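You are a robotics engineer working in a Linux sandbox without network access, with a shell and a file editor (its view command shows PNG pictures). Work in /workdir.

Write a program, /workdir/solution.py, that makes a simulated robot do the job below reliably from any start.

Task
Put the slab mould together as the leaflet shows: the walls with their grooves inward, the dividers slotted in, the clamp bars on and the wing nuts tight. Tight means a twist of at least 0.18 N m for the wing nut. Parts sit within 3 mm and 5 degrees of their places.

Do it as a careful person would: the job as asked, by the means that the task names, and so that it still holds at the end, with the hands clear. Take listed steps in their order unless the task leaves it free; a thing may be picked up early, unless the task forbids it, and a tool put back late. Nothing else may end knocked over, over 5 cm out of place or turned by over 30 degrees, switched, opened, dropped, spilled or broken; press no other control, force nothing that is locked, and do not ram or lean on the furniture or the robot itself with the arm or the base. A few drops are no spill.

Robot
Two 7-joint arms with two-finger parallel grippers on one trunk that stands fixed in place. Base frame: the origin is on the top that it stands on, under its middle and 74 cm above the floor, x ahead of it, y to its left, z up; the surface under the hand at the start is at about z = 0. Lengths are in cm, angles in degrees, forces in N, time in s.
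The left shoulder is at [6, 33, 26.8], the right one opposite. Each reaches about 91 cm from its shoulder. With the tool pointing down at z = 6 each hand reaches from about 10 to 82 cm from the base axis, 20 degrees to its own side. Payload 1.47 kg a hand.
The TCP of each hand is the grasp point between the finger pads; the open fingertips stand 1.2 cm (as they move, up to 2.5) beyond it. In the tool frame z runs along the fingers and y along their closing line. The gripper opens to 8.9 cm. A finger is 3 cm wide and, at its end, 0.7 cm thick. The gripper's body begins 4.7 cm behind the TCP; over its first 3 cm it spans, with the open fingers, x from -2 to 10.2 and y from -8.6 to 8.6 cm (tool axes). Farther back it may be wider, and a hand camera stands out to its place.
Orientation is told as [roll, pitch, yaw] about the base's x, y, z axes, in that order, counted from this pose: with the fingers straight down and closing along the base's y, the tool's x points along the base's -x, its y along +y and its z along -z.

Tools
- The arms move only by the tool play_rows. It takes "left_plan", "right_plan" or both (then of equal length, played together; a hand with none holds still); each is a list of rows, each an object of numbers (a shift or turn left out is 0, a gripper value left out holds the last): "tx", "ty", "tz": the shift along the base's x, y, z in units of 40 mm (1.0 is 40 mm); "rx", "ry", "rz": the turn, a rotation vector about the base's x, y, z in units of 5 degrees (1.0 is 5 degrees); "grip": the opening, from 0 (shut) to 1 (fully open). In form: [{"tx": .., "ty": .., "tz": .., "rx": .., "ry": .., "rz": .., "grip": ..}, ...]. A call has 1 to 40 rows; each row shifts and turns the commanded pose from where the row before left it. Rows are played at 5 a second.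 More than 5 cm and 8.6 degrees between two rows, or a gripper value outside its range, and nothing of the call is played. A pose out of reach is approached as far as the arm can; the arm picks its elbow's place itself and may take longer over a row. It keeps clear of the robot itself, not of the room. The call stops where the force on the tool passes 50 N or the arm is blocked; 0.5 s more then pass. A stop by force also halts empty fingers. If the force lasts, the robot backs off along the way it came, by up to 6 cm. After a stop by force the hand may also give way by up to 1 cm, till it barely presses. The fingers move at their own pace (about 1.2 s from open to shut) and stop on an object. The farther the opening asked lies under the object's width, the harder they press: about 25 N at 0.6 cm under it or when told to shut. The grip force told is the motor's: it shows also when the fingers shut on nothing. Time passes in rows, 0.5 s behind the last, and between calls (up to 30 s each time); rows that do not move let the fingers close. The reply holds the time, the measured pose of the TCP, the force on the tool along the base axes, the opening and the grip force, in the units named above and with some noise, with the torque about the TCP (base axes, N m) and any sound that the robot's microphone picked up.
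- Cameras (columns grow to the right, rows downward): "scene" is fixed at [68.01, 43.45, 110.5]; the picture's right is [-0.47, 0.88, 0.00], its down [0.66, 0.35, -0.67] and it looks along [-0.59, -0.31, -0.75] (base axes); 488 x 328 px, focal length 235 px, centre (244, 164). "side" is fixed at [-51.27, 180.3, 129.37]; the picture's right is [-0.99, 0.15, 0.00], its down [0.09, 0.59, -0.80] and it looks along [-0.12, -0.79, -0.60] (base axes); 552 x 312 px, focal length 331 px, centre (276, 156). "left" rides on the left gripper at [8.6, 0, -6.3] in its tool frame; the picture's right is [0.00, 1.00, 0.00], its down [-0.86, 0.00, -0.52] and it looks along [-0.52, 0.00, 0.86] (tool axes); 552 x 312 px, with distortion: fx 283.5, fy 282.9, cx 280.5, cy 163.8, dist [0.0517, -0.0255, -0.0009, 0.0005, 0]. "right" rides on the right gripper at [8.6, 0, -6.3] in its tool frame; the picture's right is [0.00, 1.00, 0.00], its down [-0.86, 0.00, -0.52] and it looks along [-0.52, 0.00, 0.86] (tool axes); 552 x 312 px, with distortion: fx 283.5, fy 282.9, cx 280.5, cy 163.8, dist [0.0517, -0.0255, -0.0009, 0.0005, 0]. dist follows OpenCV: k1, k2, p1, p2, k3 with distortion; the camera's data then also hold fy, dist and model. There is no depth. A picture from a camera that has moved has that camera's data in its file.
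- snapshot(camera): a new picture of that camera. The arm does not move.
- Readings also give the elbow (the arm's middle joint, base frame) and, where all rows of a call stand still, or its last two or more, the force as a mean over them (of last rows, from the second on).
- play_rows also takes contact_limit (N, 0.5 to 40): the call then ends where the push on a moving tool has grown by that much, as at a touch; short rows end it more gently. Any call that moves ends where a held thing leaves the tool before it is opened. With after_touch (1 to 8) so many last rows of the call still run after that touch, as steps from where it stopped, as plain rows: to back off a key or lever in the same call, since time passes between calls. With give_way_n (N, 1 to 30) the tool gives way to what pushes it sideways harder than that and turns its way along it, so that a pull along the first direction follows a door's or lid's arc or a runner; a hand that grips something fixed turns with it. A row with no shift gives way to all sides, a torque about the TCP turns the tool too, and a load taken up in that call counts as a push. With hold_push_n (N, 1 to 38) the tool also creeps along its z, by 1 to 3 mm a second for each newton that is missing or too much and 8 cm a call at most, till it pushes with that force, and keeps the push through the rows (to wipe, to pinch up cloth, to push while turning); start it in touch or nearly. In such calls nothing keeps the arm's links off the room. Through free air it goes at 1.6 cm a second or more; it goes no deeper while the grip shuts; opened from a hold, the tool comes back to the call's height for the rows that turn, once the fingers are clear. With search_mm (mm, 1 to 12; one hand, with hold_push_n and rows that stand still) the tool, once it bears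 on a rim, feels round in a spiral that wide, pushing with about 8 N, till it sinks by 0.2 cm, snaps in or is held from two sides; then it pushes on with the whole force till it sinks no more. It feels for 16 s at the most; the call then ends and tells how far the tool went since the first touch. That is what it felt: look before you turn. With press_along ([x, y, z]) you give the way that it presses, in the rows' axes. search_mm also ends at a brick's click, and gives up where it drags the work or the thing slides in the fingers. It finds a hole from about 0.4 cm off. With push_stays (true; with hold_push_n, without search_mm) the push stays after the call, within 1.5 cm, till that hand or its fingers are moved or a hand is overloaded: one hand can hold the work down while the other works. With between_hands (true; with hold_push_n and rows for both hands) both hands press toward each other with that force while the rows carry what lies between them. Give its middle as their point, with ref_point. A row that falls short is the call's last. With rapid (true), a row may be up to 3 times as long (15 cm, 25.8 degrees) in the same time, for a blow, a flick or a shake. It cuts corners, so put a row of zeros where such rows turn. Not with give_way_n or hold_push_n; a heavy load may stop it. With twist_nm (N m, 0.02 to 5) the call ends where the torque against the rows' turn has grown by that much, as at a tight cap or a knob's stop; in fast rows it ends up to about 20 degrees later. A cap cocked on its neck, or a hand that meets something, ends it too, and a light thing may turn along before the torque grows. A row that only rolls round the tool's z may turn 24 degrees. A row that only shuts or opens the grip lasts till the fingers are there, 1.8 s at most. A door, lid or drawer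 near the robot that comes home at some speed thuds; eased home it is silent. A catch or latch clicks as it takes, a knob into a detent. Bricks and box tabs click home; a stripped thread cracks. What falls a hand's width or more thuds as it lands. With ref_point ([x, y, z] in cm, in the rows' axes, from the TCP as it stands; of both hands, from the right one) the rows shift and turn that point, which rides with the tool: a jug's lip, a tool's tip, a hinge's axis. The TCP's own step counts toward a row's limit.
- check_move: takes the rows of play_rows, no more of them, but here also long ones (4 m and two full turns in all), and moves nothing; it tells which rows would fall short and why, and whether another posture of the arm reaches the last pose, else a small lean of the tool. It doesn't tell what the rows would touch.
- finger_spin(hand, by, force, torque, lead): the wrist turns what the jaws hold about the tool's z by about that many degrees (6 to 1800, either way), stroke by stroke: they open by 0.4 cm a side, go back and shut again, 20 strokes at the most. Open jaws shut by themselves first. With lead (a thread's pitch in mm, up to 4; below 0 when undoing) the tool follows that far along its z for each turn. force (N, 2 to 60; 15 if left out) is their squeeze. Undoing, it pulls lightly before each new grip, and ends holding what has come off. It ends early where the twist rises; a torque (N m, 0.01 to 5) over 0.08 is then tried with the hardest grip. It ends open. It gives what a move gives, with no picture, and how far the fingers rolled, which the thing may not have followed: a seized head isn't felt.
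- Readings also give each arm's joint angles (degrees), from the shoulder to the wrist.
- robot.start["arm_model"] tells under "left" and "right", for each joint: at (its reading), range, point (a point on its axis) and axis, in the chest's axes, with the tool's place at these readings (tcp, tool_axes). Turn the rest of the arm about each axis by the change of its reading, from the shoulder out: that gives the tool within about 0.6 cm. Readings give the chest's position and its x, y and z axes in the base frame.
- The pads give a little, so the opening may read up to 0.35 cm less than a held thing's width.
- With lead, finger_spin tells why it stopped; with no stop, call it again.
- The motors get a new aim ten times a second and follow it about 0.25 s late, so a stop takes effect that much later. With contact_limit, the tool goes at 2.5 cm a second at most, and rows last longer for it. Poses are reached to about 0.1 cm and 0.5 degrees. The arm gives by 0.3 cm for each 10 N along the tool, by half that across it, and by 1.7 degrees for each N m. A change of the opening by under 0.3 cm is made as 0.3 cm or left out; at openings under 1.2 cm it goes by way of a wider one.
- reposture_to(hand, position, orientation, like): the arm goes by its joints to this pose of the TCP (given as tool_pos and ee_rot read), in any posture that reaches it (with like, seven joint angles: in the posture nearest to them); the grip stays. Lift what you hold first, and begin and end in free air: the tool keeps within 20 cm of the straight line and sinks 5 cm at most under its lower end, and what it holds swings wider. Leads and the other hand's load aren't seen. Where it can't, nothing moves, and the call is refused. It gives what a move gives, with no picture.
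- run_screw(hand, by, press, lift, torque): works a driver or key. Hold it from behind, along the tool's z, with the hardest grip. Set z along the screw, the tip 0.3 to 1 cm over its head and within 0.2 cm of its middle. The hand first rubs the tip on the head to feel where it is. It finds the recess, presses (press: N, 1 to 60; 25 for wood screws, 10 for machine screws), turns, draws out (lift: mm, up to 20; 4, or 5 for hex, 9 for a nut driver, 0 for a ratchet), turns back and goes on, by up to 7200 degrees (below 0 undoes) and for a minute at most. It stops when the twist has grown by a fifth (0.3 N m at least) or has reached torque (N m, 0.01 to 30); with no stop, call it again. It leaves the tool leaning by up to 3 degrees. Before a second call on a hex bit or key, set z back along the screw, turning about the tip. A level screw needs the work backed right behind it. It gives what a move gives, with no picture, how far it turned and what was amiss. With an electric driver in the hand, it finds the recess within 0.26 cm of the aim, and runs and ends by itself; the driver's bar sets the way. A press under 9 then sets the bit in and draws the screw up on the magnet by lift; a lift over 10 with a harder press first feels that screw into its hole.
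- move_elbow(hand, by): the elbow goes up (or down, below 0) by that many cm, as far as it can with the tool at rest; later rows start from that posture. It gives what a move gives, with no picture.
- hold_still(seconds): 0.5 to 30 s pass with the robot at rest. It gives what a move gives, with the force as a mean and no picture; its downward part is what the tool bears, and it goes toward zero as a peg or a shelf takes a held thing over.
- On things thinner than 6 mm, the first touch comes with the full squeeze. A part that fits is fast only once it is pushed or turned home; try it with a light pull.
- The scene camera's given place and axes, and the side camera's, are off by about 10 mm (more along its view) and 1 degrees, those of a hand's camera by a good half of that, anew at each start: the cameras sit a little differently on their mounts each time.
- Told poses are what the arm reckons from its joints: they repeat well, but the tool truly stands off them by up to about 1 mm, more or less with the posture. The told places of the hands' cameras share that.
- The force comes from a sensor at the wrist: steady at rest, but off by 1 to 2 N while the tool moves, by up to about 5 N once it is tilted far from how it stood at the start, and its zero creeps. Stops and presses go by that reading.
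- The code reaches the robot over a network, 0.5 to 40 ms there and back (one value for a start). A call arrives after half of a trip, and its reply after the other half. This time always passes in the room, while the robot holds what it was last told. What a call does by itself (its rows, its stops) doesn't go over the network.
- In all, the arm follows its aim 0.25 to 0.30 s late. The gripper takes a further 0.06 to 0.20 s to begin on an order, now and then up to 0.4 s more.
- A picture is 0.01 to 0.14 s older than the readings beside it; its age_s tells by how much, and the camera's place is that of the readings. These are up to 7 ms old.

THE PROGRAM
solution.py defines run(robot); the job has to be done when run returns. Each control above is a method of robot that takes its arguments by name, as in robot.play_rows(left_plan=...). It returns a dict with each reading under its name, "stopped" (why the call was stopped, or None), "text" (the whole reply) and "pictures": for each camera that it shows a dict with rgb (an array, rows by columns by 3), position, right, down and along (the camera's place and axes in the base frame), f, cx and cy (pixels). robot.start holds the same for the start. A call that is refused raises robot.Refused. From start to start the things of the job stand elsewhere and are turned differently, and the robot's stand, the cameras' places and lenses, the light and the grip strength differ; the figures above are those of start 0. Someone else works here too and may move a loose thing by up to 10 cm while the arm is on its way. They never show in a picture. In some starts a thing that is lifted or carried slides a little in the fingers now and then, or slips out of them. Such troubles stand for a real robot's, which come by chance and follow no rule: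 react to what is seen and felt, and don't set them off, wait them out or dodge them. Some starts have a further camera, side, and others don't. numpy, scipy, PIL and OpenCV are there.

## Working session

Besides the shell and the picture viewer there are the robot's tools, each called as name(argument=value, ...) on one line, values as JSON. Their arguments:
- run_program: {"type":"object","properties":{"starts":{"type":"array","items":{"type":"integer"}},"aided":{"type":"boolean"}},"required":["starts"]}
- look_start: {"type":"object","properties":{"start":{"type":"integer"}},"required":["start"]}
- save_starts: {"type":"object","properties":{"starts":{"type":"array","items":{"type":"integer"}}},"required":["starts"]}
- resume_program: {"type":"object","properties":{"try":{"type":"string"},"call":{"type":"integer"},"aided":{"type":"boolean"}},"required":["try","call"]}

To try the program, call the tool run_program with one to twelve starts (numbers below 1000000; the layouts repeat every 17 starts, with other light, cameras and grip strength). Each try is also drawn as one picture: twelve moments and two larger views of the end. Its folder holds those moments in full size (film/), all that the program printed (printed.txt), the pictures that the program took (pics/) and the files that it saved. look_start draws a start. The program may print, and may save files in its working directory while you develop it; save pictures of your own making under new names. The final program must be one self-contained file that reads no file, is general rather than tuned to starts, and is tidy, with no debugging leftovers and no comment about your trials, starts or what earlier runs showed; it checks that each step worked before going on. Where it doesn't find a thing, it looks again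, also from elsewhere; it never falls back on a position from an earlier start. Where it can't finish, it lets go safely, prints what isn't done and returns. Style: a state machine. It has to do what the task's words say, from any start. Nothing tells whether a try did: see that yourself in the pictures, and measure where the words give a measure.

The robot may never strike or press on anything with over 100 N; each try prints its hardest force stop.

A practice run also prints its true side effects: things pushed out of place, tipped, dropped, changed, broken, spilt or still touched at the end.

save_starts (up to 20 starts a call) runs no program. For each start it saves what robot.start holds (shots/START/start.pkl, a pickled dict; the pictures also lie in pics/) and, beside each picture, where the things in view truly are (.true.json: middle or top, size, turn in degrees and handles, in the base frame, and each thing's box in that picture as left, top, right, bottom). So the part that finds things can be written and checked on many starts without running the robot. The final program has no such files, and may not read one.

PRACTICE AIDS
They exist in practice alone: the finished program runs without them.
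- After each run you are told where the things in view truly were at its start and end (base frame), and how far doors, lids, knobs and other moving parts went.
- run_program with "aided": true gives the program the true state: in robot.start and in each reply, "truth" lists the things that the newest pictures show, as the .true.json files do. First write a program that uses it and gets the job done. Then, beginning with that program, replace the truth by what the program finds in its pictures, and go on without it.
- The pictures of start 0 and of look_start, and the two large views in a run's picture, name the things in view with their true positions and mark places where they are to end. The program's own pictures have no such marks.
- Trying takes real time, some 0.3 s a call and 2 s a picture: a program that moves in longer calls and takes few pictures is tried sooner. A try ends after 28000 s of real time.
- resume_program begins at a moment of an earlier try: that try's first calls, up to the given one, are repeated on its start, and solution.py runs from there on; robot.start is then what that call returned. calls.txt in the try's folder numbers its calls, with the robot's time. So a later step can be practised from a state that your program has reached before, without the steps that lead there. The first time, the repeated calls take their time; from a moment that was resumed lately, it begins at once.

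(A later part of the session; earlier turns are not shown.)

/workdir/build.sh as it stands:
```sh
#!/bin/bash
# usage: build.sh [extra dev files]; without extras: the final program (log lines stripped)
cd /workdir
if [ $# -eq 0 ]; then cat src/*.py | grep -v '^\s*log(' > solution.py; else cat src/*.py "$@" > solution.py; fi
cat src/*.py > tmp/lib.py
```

View /workdir/tmp/end.png

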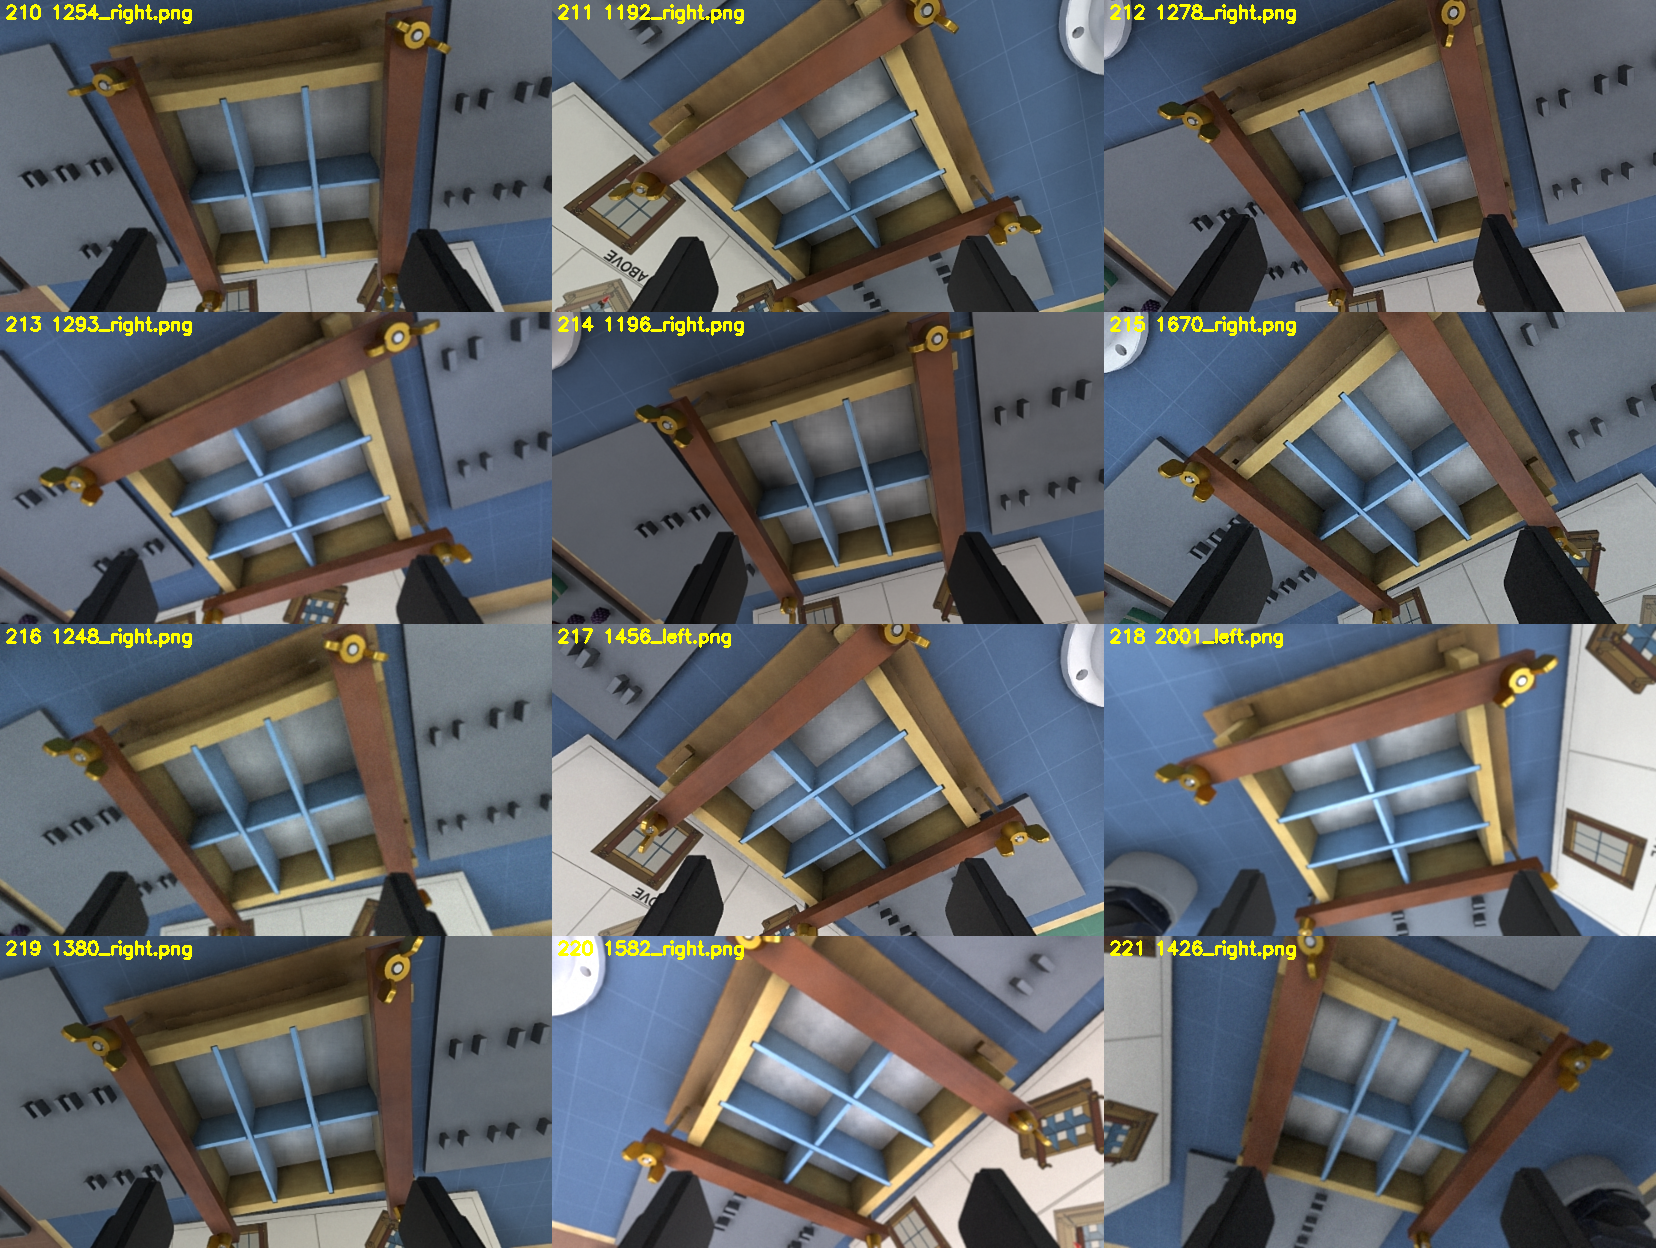

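```bash
cd /workdir; cat > chk.py <<'EOF'
"""Errors of the true end poses, typed from a reply: lines 'start: B x y z yaw; L ..; S ..; O ..; T ..; C ..; N ..'."""
import sys,numpy as np
P=dict(L=[(0,8.8,4.5,0),(0,-8.8,4.5,0)],S=[(9,0,4.5,90),(-9,0,4.5,90)],T=[(0,0,4.8,0)],O=[(2.87,0,4.8,90),(-2.87,0,4.8,90)],C=[(9,0,7.6,90),(-9,0,7.6,90)],N=[(x,y,9.2,None) for x in(9,-9) for y in(11,-11)])
for line in open(sys.argv[1]):
    if not line.strip(): continue
    s,rest=line.split(':'); items=[(t.split()[0],*map(float,t.split()[1:])) for t in rest.split(';')]
    _,bx,by,bz,byaw=items[0]; best=None
    for yaw in byaw+np.linspace(-.5,.5,11):
        c,n=np.cos(np.radians(yaw)),np.sin(np.radians(yaw)); es=[]
        for k,x,y,z,a in items[1:]:
            p=np.array([c*(x-bx)+n*(y-by),-n*(x-bx)+c*(y-by),z])
            e,q=min((np.linalg.norm(p-q[:3]),q) for q in P[k])
            es.append((e,0 if q[3] is None else abs((a-yaw-q[3]+90)%180-90),k))
        sc=sum(e[0]**2 for e in es)
        if best is None or sc<best[0]: best=(sc,es)
    es=best[1]; w=max(es)
    print(s,'parts',len(es),'worst %.1f mm (%s)'%(10*w[0],w[2]),'worst turn %.1f deg'%max(e[1] for e in es))
EOF
cat > tmp/e047.txt <<'EOF'
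210: B 32.8 -2.9 4.7 -93; L 24.0 -2.5 4.5 -93; S 32.4 -11.9 4.5 -3; O 32.7 -5.7 4.8 177; C 33.3 6.2 7.6 177; L 41.6 -3.3 4.5 87; S 33.4 6.1 4.5 177; O 33.0 0.0 4.8 177; C 32.5 -11.8 7.6 177; T 32.9 -2.9 4.8 -93; N 22.3 6.7 9.2 0; N 43.4 -12.4 9.2 0; N 44.2 5.6 9.2 0
211: B 33.8 -33.3 4.7 -90; L 42.6 -33.3 4.5 90; S 33.9 -42.4 4.5 0; O 33.8 -30.5 4.8 -180; C 33.9 -42.3 7.6 -180; L 24.9 -33.4 4.5 -90; S 33.8 -24.3 4.5 -180; O 33.8 -36.2 4.8 -180; C 33.8 -24.3 7.6 0; T 33.8 -33.4 4.8 -90; N 22.8 -42.3 9.2 0; N 22.8 -24.3 9.2 0; N 44.8 -24.3 9.2 0; N 44.8 -42.3 9.2 0
212: B 29.4 -13.6 4.7 -89; L 38.2 -13.5 4.5 91; S 29.6 -22.6 4.5 0; O 29.5 -16.5 4.8 0; C 29.4 -4.6 7.6 -180; L 20.6 -13.6 4.5 -89; S 29.3 -4.6 4.5 -180; O 29.4 -10.7 4.8 -180; C 29.6 -22.5 7.6 -180; T 29.5 -13.6 4.8 -89; N 40.5 -22.5 9.2 0; N 40.3 -4.5 9.2 0; N 18.5 -22.7 9.2 0
213: B 34.2 -12.7 4.7 180; L 34.3 -21.5 4.5 0; S 25.3 -12.6 4.5 -90; O 31.4 -12.6 4.8 -90; C 25.3 -12.5 7.6 -90; L 34.3 -3.8 4.5 180; S 43.3 -12.7 4.5 90; O 37.1 -12.6 4.8 -90; C 43.2 -12.6 7.6 -90; T 34.3 -12.6 4.8 0; N 25.2 -1.6 9.2 0; N 43.2 -23.7 9.2 0
214: B 30.2 -12.7 4.7 -94; L 39.1 -13.2 4.5 86; S 29.8 -21.6 4.5 -4; O 30.1 -15.5 4.8 -4; C 30.9 -3.7 7.6 177; L 21.5 -12.1 4.5 -93; S 30.9 -3.7 4.5 177; O 30.5 -9.8 4.8 176; C 29.8 -21.7 7.6 176; T 30.3 -12.6 4.8 -93; N 18.7 -21.0 9.2 0; N 41.8 -4.4 9.2 0; N 40.6 -22.3 9.2 0; N 19.8 -3.0 9.2 0
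215: B 32.8 -21.9 4.7 -88; L 41.6 -21.6 4.5 92; S 33.1 -30.9 4.5 2; O 32.9 -24.7 4.8 -178; C 33.1 -30.8 7.6 -179; L 24.0 -22.1 4.5 -88; S 32.6 -12.8 4.5 -178; O 32.8 -19.0 4.8 -178; C 32.6 -12.9 7.6 -178; T 32.9 -21.9 4.8 92; N 43.5 -12.6 9.2 0; N 22.0 -31.2 9.2 0; N 21.6 -13.2 9.2 0; N 44.0 -30.6 9.2 0
216: B 30.9 -11.6 4.7 -89; L 39.7 -11.4 4.5 91; S 31.1 -20.6 4.5 1; O 31.0 -14.5 4.8 -179; C 30.7 -2.7 7.6 -179; L 22.1 -11.8 4.5 -89; S 30.7 -2.6 4.5 -179; O 30.8 -8.8 4.8 -179; C 31.2 -20.6 7.6 -179; T 30.9 -11.6 4.8 92; N 42.1 -20.4 9.2 0; N 41.6 -2.4 9.2 0
217: B 33.4 28.0 4.7 -92; L 42.2 27.8 4.5 88; S 33.6 37.0 4.5 178; O 33.4 25.2 4.8 178; C 33.2 19.0 7.6 179; L 24.6 28.3 4.5 -91; S 33.2 19.0 4.5 -1; O 33.6 30.9 4.8 178; C 33.7 36.9 7.6 -2; T 33.5 28.0 4.8 89; N 22.1 19.3 9.2 0
218: B 31.9 7.3 4.7 -87; L 23.1 6.7 4.5 -87; S 32.4 -1.7 4.5 3; O 32.1 4.3 4.8 3; C 32.5 -1.7 7.6 -177; L 40.8 7.7 4.5 -87; S 31.5 16.2 4.5 3; O 31.8 10.1 4.8 3; C 31.5 16.3 7.6 -177; T 31.9 7.2 4.8 -87; N 21.5 -2.3 9.2 0
219: B 31.2 -3.4 4.7 -87; L 22.4 -3.9 4.5 -87; S 31.7 -12.4 4.5 3; O 31.3 -6.3 4.8 -177; C 30.7 5.7 7.6 -177; L 40.0 -2.9 4.5 93; S 30.7 5.6 4.5 -177; O 31.0 -0.6 4.8 -177; C 31.8 -12.3 7.6 -177; N 20.7 -13.0 9.2 0; N 41.6 6.2 9.2 0
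220: B 33.4 -32.2 4.7 -92; L 42.2 -32.6 4.5 88; S 33.1 -41.3 4.5 -2; O 33.4 -35.1 4.8 178; C 33.8 -23.2 7.6 178; L 24.6 -31.9 4.5 -92; S 33.8 -23.3 4.5 178; O 33.6 -29.4 4.8 178; C 33.1 -41.2 7.6 178; T 33.4 -32.3 4.8 88; N 44.7 -23.6 9.2 0; N 44.0 -41.6 9.2 0; N 22.0 -40.8 9.2 0; N 22.7 -22.8 9.2 0
221: B 28.6 -4.3 4.7 179; L 28.5 -13.2 4.5 -1; S 19.7 -4.1 4.5 -91; O 31.6 -4.4 4.8 89; C 37.7 -4.4 7.6 -91; L 28.9 4.5 4.5 179; S 37.7 -4.5 4.5 89; O 25.9 -4.3 4.8 89; C 19.7 -4.1 7.6 -91; T 28.7 -4.4 4.8 -1; N 37.4 -15.5 9.2 0; N 19.4 -15.1 9.2 0
EOF
python chk.py tmp/e047.txt; grep -n "is out of the" src/*.py; grep -n "reposture(" src/*.py
```

```text
210 parts 12 worst 1.7 mm (C) worst turn 0.2 deg
211 parts 13 worst 1.3 mm (L) worst turn 0.1 deg
212 parts 12 worst 1.5 mm (C) worst turn 0.6 deg
213 parts 11 worst 2.0 mm (C) worst turn 0.2 deg
214 parts 13 worst 1.8 mm (S) worst turn 0.6 deg
215 parts 13 worst 1.2 mm (C) worst turn 0.5 deg
216 parts 11 worst 1.0 mm (N) worst turn 0.7 deg
217 parts 10 worst 1.2 mm (O) worst turn 0.6 deg
218 parts 10 worst 1.5 mm (L) worst turn 0.2 deg
219 parts 10 worst 1.2 mm (C) worst turn 0.3 deg
220 parts 13 worst 1.2 mm (S) worst turn 0.2 deg
221 parts 11 worst 1.8 mm (O) worst turn 0.2 deg
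src/c_arm.py:234:            raise NoWay(f"a pose is out of the {self.hand} hand's reach")
src/g_room.py:130:            raise NoWay(f"a pose is out of the {arm.hand} hand's reach")
src/c_arm.py:228:                    self.reposture(self.pose)
src/c_arm.py:230:    def reposture(self, goal):
src/h_job.py:58:            arm.reposture(Pose(spot, tool_axes(azimuth + rolls[0])))
```

```bash
cd /workdir; cat src/g_room.py; sed -n 240,345p src/h_job.py
```

```text
# ---------------------------------------------------------------- keeping clear

TRUNK = Boxes.column(0, 0, 5.6, 0, 5) + Boxes.column(0, 0, 5.0, 5, 16) + Boxes.column(0, 0, 2.5, 16, 100)
BEHIND_TRUNK = Boxes.spanning((-100, -9, -18, 18, 0, 100))
DETOUR = np.array([25, 20, 0, 25, 20, 25, 40])
LEVERS = np.array([0.8, 0.9, 0, 0.7, 0.4, 0.5, 0.3])  # cm that the hand moves for a degree of each joint


def descent(height, end):
    """Poses straight down from a height to a pose, without that."""
    return [end.at_height(z) for z in np.arange(height, end.p[2] + 0.1, -4.0)]


class Room:
    """What stands around the arms, and ways that keep clear of it."""

    def __init__(self, arms):
        self.arms = arms
        self.fixtures, self.other_work, self.cautious = Boxes(), Boxes(), True
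        self.mould, self.loose, self.free_spots = None, [], []
        self.chance = np.random.default_rng(0)

    @property
    def things(self):
        return (self.mould.things if self.mould else []) + self.loose

    @property
    def joint_margin(self):
        return 10 if self.cautious else 3

    def other(self, arm):
        return self.arms[1 - self.arms.index(arm)]

    def scene(self, without=()):
        """The bench and all that stands on it, but for the arms."""
        return BENCH + TRUNK + self.fixtures + joined(thing.boxes for thing in self.things if thing not in without)

    def obstacles(self, arm, without=(), other_arm=True):
        """Everything that this arm could hit; the other arm may be left out if it is to be parked."""
        other = self.other(arm)
        boxes = self.scene(without) + (self.other_work if self.cautious else Boxes())
        boxes += other.pedestal + Boxes.column(*other.chain.shoulder[:2], 12.5, 17, 36)
        return boxes + other.boxes(1.5) if other_arm else boxes

    @staticmethod
    def clearance(arm, joints, hand_boxes, obstacles):
        hand = hand_boxes.placed(arm.chain.frames(joints)[0])
        return min(hand.distance(obstacles + arm.stem.grown(0.4) + BEHIND_TRUNK),
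                   arm.chain.links(joints).distance(obstacles) + 1.0)

    def gap(self, arm, pose, hand_boxes, obstacles, joint_margin=None):
        """Clearance of an arm with its tool at a pose; minus infinity where it can't get there."""
        joints = arm.chain.solve(pose)
        if joints is None or arm.chain.margin(joints) < (joint_margin or self.joint_margin):
            return -math.inf
        return self.clearance(arm, joints, hand_boxes, obstacles)

    def effort(self, arm, pose, opening, thing=None, approach=7):
        """How awkward it is to come down to a pose with the fingers open; infinite where it can't be done."""
        hand = gripper_boxes(opening, 0.7 if self.cautious else 0.15)
        obstacles = self.obstacles(arm, [thing], other_arm=False)
        if any(self.gap(arm, via, hand, obstacles) < 0.1 for via in (pose, pose.raised(2.5))):
            return math.inf
        clearance = self.gap(arm, pose.backed(approach), hand, obstacles)
        if clearance < 0.5:
            return math.inf
        joints = arm.chain.solve(pose)
        return max(0, 30 - arm.chain.margin(joints)) / 6 + max(0, 3 - clearance) / 2 + abs(joints[3] - 120) / 60

    @staticmethod
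    def within_reach(arm, pose):
        """The pose, drawn toward the shoulder if it would stretch the arm."""
        inward = unit((arm.chain.shoulder - pose.p) * [1, 1, 0])
        for pull in np.arange(0, 20, 1.5):
            joints = arm.chain.solve(pose.moved(pull * inward))
            if joints is not None and joints[3] > 36:
                return pose.moved(pull * inward)
        return pose

    @staticmethod
    def plain_routes(arm, goal):
        """Straight to the goal; or up, across and down, the lowest first."""
        start, chain = arm.pose, arm.chain
        arc = chain.arc(chain.solve(start, loosely=True), chain.solve(goal))
        shares = np.linspace(0, 1, len(arc) + 2)[1:-1]
        chord = [Pose(start.p + share * (goal.p - start.p), via.R) for share, via in zip(shares, arc)]
        inward = [via.moved(12 * math.sin(math.pi * share) * unit((chain.shoulder - via.p) * [1, 1, 0]))
                  for share, via in zip(shares, arc)]
        yield [], chord, []
        for height, track in itertools.product(np.arange(max(start.p[2], goal.p[2]), 52, 4.0), (chord, arc, inward)):
            yield descent(height, start)[::-1], [via.at_height(height) for via in track], descent(height, goal)

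    def winding_route(self, first, last, is_free):
        """Joint angles along a free way, or None: two trees of paths grow toward each other from its ends."""
        def branches(path, aim):
            count = math.ceil(np.linalg.norm((aim - path[-1]) * LEVERS) / 2.5)
            steps = list(itertools.takewhile(is_free, np.linspace(path[-1], aim, count + 1)[1:]))
            return [path + steps[:length] for length in range(len(steps) + 1)], len(steps) == count

        def grow(tree, aim):
            paths, arrived = branches(min(tree, key=lambda path: np.linalg.norm((aim - path[-1]) * LEVERS)), aim)
            tree += paths[1:]
            return paths[-1], arrived

        trees = [[first]], [[last]]
        for attempt in range(300):
            side = attempt % 2
            around = first + self.chance.random() * (last - first)
            ours, _ = grow(trees[side], around + self.chance.normal(size=7) * DETOUR * min(1.3, 0.5 + attempt / 60))
            theirs, met = grow(trees[1 - side], ours[-1])
            if met:
                route = theirs + ours[-2::-1] if side else ours + theirs[-2::-1]
                for _ in range(25):
                    start, end = sorted(self.chance.integers(len(route), size=2))
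                    paths, arrived = branches(route[:start + 1], route[end])
                    route = paths[-1] + route[end + 1:] if arrived else route
                return route[1:-1]
        return None

    def way(self, arm, goal):
        """Poses that lead safely to the goal, each with its clearance. After a balk, a winding way comes first.

        If it can be done, a wing nut is carried round the mould, in whose cells it would be hard to get at.
        """
        obstacles, hand, chain = self.obstacles(arm), arm.hand_boxes, arm.chain
        first, last = chain.solve(arm.pose, loosely=True), chain.solve(goal)
        if first is None or last is None:
            raise NoWay(f"a pose is out of the {arm.hand} hand's reach")
        ends = [(end.p, self.clearance(arm, joints, hand, obstacles) - 0.3)
                for end, joints in ((arm.pose, first), (goal, last))]

        def skirts(point):
            near_ends = [self.mould.depth(end) + 0.5 - 0.3 * np.linalg.norm((point - end)[:2]) for end, _ in ends]
            return self.mould.depth(point) <= max(0, *near_ends)

        def plain(need, shy):
            for route in self.plain_routes(arm, goal):
                leasts = min(need, ends[0][1]), need, min(need, ends[1][1])
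                vias = [(self.within_reach(arm, via), least)
                        for stretch, least in zip(route, leasts) for via in stretch]
                if all((not shy or skirts(via.p)) and self.gap(arm, via, hand, obstacles, 2) >= least
                       for via, least in vias):
                    joints = [first] + [chain.solve(via) for via, _ in vias] + [last]
                    if np.abs(np.diff(joints, axis=0)).max() < 45:
                        return joints[1:-1]
            return None

        def winding(need, shy):
            def is_free(joints):
                point = chain.frames(joints)[0].p
                least = min(need, *(slack + 0.1 * np.linalg.norm(point - end) for end, slack in ends))
                return (chain.margin(joints) >= min(5, chain.margin(first), chain.margin(last))
                        and joints[5] >= min(20, first[5], last[5]) and (not shy or skirts(point))
                        and self.clearance(arm, joints, hand, obstacles) >= least)
            return self.winding_route(first, last, is_free)

        demands = [(2.0, True)] * bool(arm.held and arm.held.kind is NUT) + [(2.0, False), (0.8, False)]
        for demand, search in itertools.product(demands, (winding, plain) if arm.balked else (plain, winding)):
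            route = search(*demand)
            log('   way', arm.hand, search.__name__, demand, route and len(route)) if search is winding or demand != demands[0] else None
            if route is not None:
                vias = [(chain.frames(joints)[0], self.clearance(arm, joints, hand, obstacles)) for joints in route]
                return vias + [(goal, 0.0)]
        raise NoWay(f"no free way was found for the {arm.hand} hand")

    def go(self, arm, goal):
        """Moves along a free way, in legs between which the elbow is brought back."""
        way, leg = self.way(arm, goal), []
        arm.balked = True
        for via, gap in way:
            leg.append(via)
            if via is goal or len(leg) >= 7 and gap > 4:
                arm.follow(leg)
                if via is not goal:
                    arm.straighten()
                leg = []
        arm.balked = False

    def back_out(self, arm):
        """Feels a hand up and toward its own side of the room, after a move that went wrong."""
        if arm.pose.p[2] < 18:
            arm.feel((18 - arm.pose.p[2]) * Z, limit=10, step=0.5)
        if arm.balked:
            home = arm.chain.shoulder + 36 * unit((arm.pose.p - arm.chain.shoulder) * [1, 1, 0])
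            arm.feel(6 * unit(home - arm.pose.p), limit=10, step=0.5)
        arm.straighten()

    def park(self, arm):
        """Takes an arm out of the other's way, as far to its own side as the room allows."""
        side = np.sign(arm.chain.shoulder[1])
        hand, obstacles = arm.hand_boxes, self.obstacles(arm)
        for azimuth in side * np.array([85, 65, 45, 25, 5, -15, -30, -45]):
            for radius in (32, 26):
                goal = Pose(arm.chain.shoulder * [1, 1, 0] + radius * direction(azimuth) + 34 * Z,
                            tool_axes(azimuth + 180))
                if np.linalg.norm(goal.p - arm.pose.p) < 1:
                    return
                if self.gap(arm, goal, hand, obstacles) > 3:
                    with contextlib.suppress(NoWay):
                        return self.go(arm, goal)
        raise Trouble(f"no place was found to park the {arm.hand} arm")

    def view(self, arm):
        """A new picture of this arm's camera."""
        picture = arm.link.call("snapshot", camera=arm.hand)["pictures"][arm.hand]
        fingers = finger_boxes(arm.opening).grown(0.15).placed(arm.pose)
        return View(picture, arm.eye, TRUNK + self.other(arm).boxes() + arm.pedestal + fingers)

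    def viewpoints(self, arm, point, distance, count, screens=Boxes(), slants=(CAMERA_SLANT, 15, 45, 0, 55)):
        """Up to so many safe poses from which the camera sees a point past some screens, spread round it."""
        hand, obstacles = gripper_boxes(FULL_OPEN), self.obstacles(arm, other_arm=False)
        screens += self.fixtures + TRUNK + arm.pedestal + self.other(arm).pedestal
        azimuth, poses = heading(point - arm.chain.shoulder), []
        for roll in range(20, 341, 20):
            for slant in slants:
                pose = looking_at(point, distance, azimuth + roll, slant)
                if not screens.hide(point[None], pose(CAMERA_AT))[0] and self.gap(arm, pose, hand, obstacles, 17) > 2.5:
                    poses.append(pose)
                    break
        picks = sorted({int((index + 0.5) * len(poses) / count) for index in range(count)})
        poses = [poses[index] for index in picks] if poses else []
        return poses if (arm.pose.yaw + 180 - azimuth) % 360 < 180 else poses[::-1]

    def views_from(self, arm, poses):
        """Pictures from those of the poses that can be reached."""
        views = []
        if poses:
            self.park(self.other(arm))
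        for pose in poses:
            with contextlib.suppress(NoWay):
                self.go(arm, pose)
                if arm.opening < FULL_OPEN - 1:
                    arm.set_opening(FULL_OPEN)
                views.append(self.view(arm))
        return views
        print(f"No {kind.name} was found.")
        return self.give_up

    # ------------------------------------------------------------ fetching a part

    def choose(self):
        """Chooses the next part, its place, the hands and the grips; a part that had strayed goes first."""
        places, self.resume_at = self.mould.open_places(), self.choose
        if self.mould.in_doubt:
            return self.check_mould
        if not places:
            return self.tighten if self.mould.untried else self.finish
        things = [thing for thing in self.room.loose if thing.kind is places[0].kind]
        if not things:
            return self.search_wide
        for place, thing in itertools.product(places, things):
            if self.mould.contains(place, thing):
                return self.adopt(place, thing)
        self.plan = self.best_plan(places, things)
        if not self.plan:
            self.room.loose.remove(things[0])
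            raise Missing(f"no way was found to fetch a {things[0].kind.name}", things[0].kind, things[0].middle)
        log('  plan', self.plan.thing.kind.name, self.plan.thing.middle, [(h.arm.hand, h.grip.pose.p, h.grip.pose.R[:, 2], round(h.cost, 1), h.place and h.place.pose.p, h.turn) for h in self.plan.holds], [m.p for m in self.plan.meetings], self.plan.spot and self.plan.spot.p)
        return self.hover

    def best_plan(self, places, things):
        """The plan for one of the things, or None. A stray goes first, and is pushed free if it is hard to get at."""
        planner = self.planner
        if self.stray in things:
            plan = planner.by_caution(planner.plan, places, [self.stray])
            if not plan and not planner.puts(places, self.stray):
                raise MouldMoved(f"no hand can reach the place of the {self.stray.kind.name}")
            if not plan or not plan.holds[0].place and plan.holds[0].cost > AWKWARD + 1.5 * self.pushes:
                plan = planner.by_caution(planner.push_free, self.stray) or plan
            if plan:
                return plan
        return planner.by_caution(planner.plan, places, things)

    def adopt(self, place, thing):
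        """Goes on with a part that has slipped into its place."""
        if thing.kind is not NUT:
            self.room.loose.remove(thing)
            place.thing = Thing(place.kind, self.mould.target(place))
            return self.choose
        thing.pose = flat(*self.mould.target(place).p[:2], self.mould.base.pose.p[2] + THREAD_TOP, thing.pose.yaw)
        self.reach_nut(place, thing)
        self.room.loose.remove(thing)
        height = self.target.p[2] + self.nut_gap() - 0.1
        thing.pose = self.target.at_height(height).turned(-self.swept(thing.pose.yaw) * Z)
        self.hold.arm.set_opening(STROKE_OPENING)
        return self.run_down

    def hover(self):
        """Looks at the part from just above; if it has moved, the plan is made anew.

        A stray that has been found time and again is trusted, even if it is badly seen from there.
        """
        thing, arm, grip = self.plan.thing, self.hold.arm, self.hold.grip
        pose, stance = thing.pose, thing.stance
        self.room.park(self.room.other(arm))
        arm.set_opening(grip.opening)
        self.room.go(arm, (pose @ grip.pose).backed(7))
        arm.straighten()
        trusted = thing is self.stray and self.setbacks >= 3
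        if not relocate(thing, self.room.view(arm), self.room.things) and not trusted:
            self.room.loose.remove(thing)
            raise Missing(f"the {thing.kind.name} is not where it was", thing.kind, thing.middle)
        self.goal = thing.stance @ stance.inv() @ pose @ grip.pose
        shift, turn = pose.gap(thing.pose)
        log('  relocated', thing.middle, shift, turn)
        return self.choose if np.linalg.norm(shift) > 1 or np.linalg.norm(turn) > 15 else self.reach_down

    def reach_down(self):
        """Feels down to the part; after a touch just short of the goal, the fingertips keep room to shut above that."""
        arm, grip, along = self.hold.arm, self.hold.grip, self.goal.R[:, 2]
        arm.line(self.goal.backed(3.5))
        touched = arm.feel(self.goal.p + 0.3 * grip.low * along - arm.pose.p, step=0.3)
        log('  down', touched, arm.pose.gap(self.goal))
        if touched and (self.goal.p - arm.pose.p) @ along > 0.5:
            arm.release(grip.opening)
            raise Trouble(f"the fingers met something at the {self.plan.thing.kind.name}")
        if touched and grip.low:
            arm.feel(0.45 * along, limit=2.5, step=0.06)
            log('  again', arm.pose.gap(self.goal), arm.read('contact_force'))
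        if touched:
            room = finger_reach(grip.width) - finger_reach(grip.opening) + (0 if grip.low else 0.12)
            arm.play([row(-room * along), row()])
        return self.pick_up if self.plan.push is None else self.push_part

    def push_part(self):
        """Pushes a part that is hard to get at a little way on, or drags it by a light pressure from above."""
        thing, arm = self.plan.thing, self.hold.arm
        self.room.loose.remove(thing)
        self.pushes += 1
        if self.hold.grip.low:
            arm.feel(-Z, limit=2.5, step=0.1)
            arm.play([row()] * 3 + rows_between(arm.pose, arm.pose.moved(self.plan.push), 0.3), hold_push_n=4)
        else:
            arm.feel(self.plan.push, limit=5, step=0.25)
        log('  pushed', self.hold.grip.low, self.plan.push, arm.pose.p - self.goal.p, arm.read('contact_force'), said(arm.link.reading['text']))
        clear = arm.pose.moved(0.8 * Z if self.hold.grip.low else -0.5 * unit(self.plan.push))
        arm.follow([clear, clear.backed(8)])
        raise Missing(f"the {thing.kind.name} had to be pushed free", thing.kind, thing.middle + self.plan.push)

    def pick_up(self):
        """Shuts the fingers on the part and lifts it."""
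```

```bash
cd /workdir; cat stop.py; ./build.sh devlog.py stop.py exp5.py; tail -22 solution.py
```

```text
_T0=time.time()
def STOP(job,state): return time.time()-_T0>7500 or job.all_setbacks>30
        if parts: room.other_work+=Holder(parts,job.bench,21.5,1.75).beyond
# reads only, so that the dev build makes the same calls as the final one
Arm.wrench=lambda self:(self.read("contact_force"),self.read("wrist_torque"))

_T0=time.time()
def STOP(job,state): return time.time()-_T0>7500 or job.all_setbacks>30

def run(robot):
    if RESUME: CALLS[0]=RESUME[0]; job,state=load_state(robot,RESUME[1])
    else: job=Job(robot); state=job.look_around
    t0=time.time(); JOB[0]=job
    try:
        while state:
            save_state(job,state)
            TAG[0]=state.__name__; log('==',state.__name__,'call',CALLS[0],'real',round(time.time()-t0),'clock',job.arms[0].link.reading['clock'],'shot',len(SHOTS))
            if STOP(job,state): break
            try: state=state()
            except Trouble as trouble: state=job.setback(state,trouble)
        log('end',round(time.time()-t0),len(SHOTS),'setbacks',job.all_setbacks)
    except Exception:
        import traceback; log(traceback.format_exc()); print(traceback.format_exc())
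    finally: dump(robot)
```

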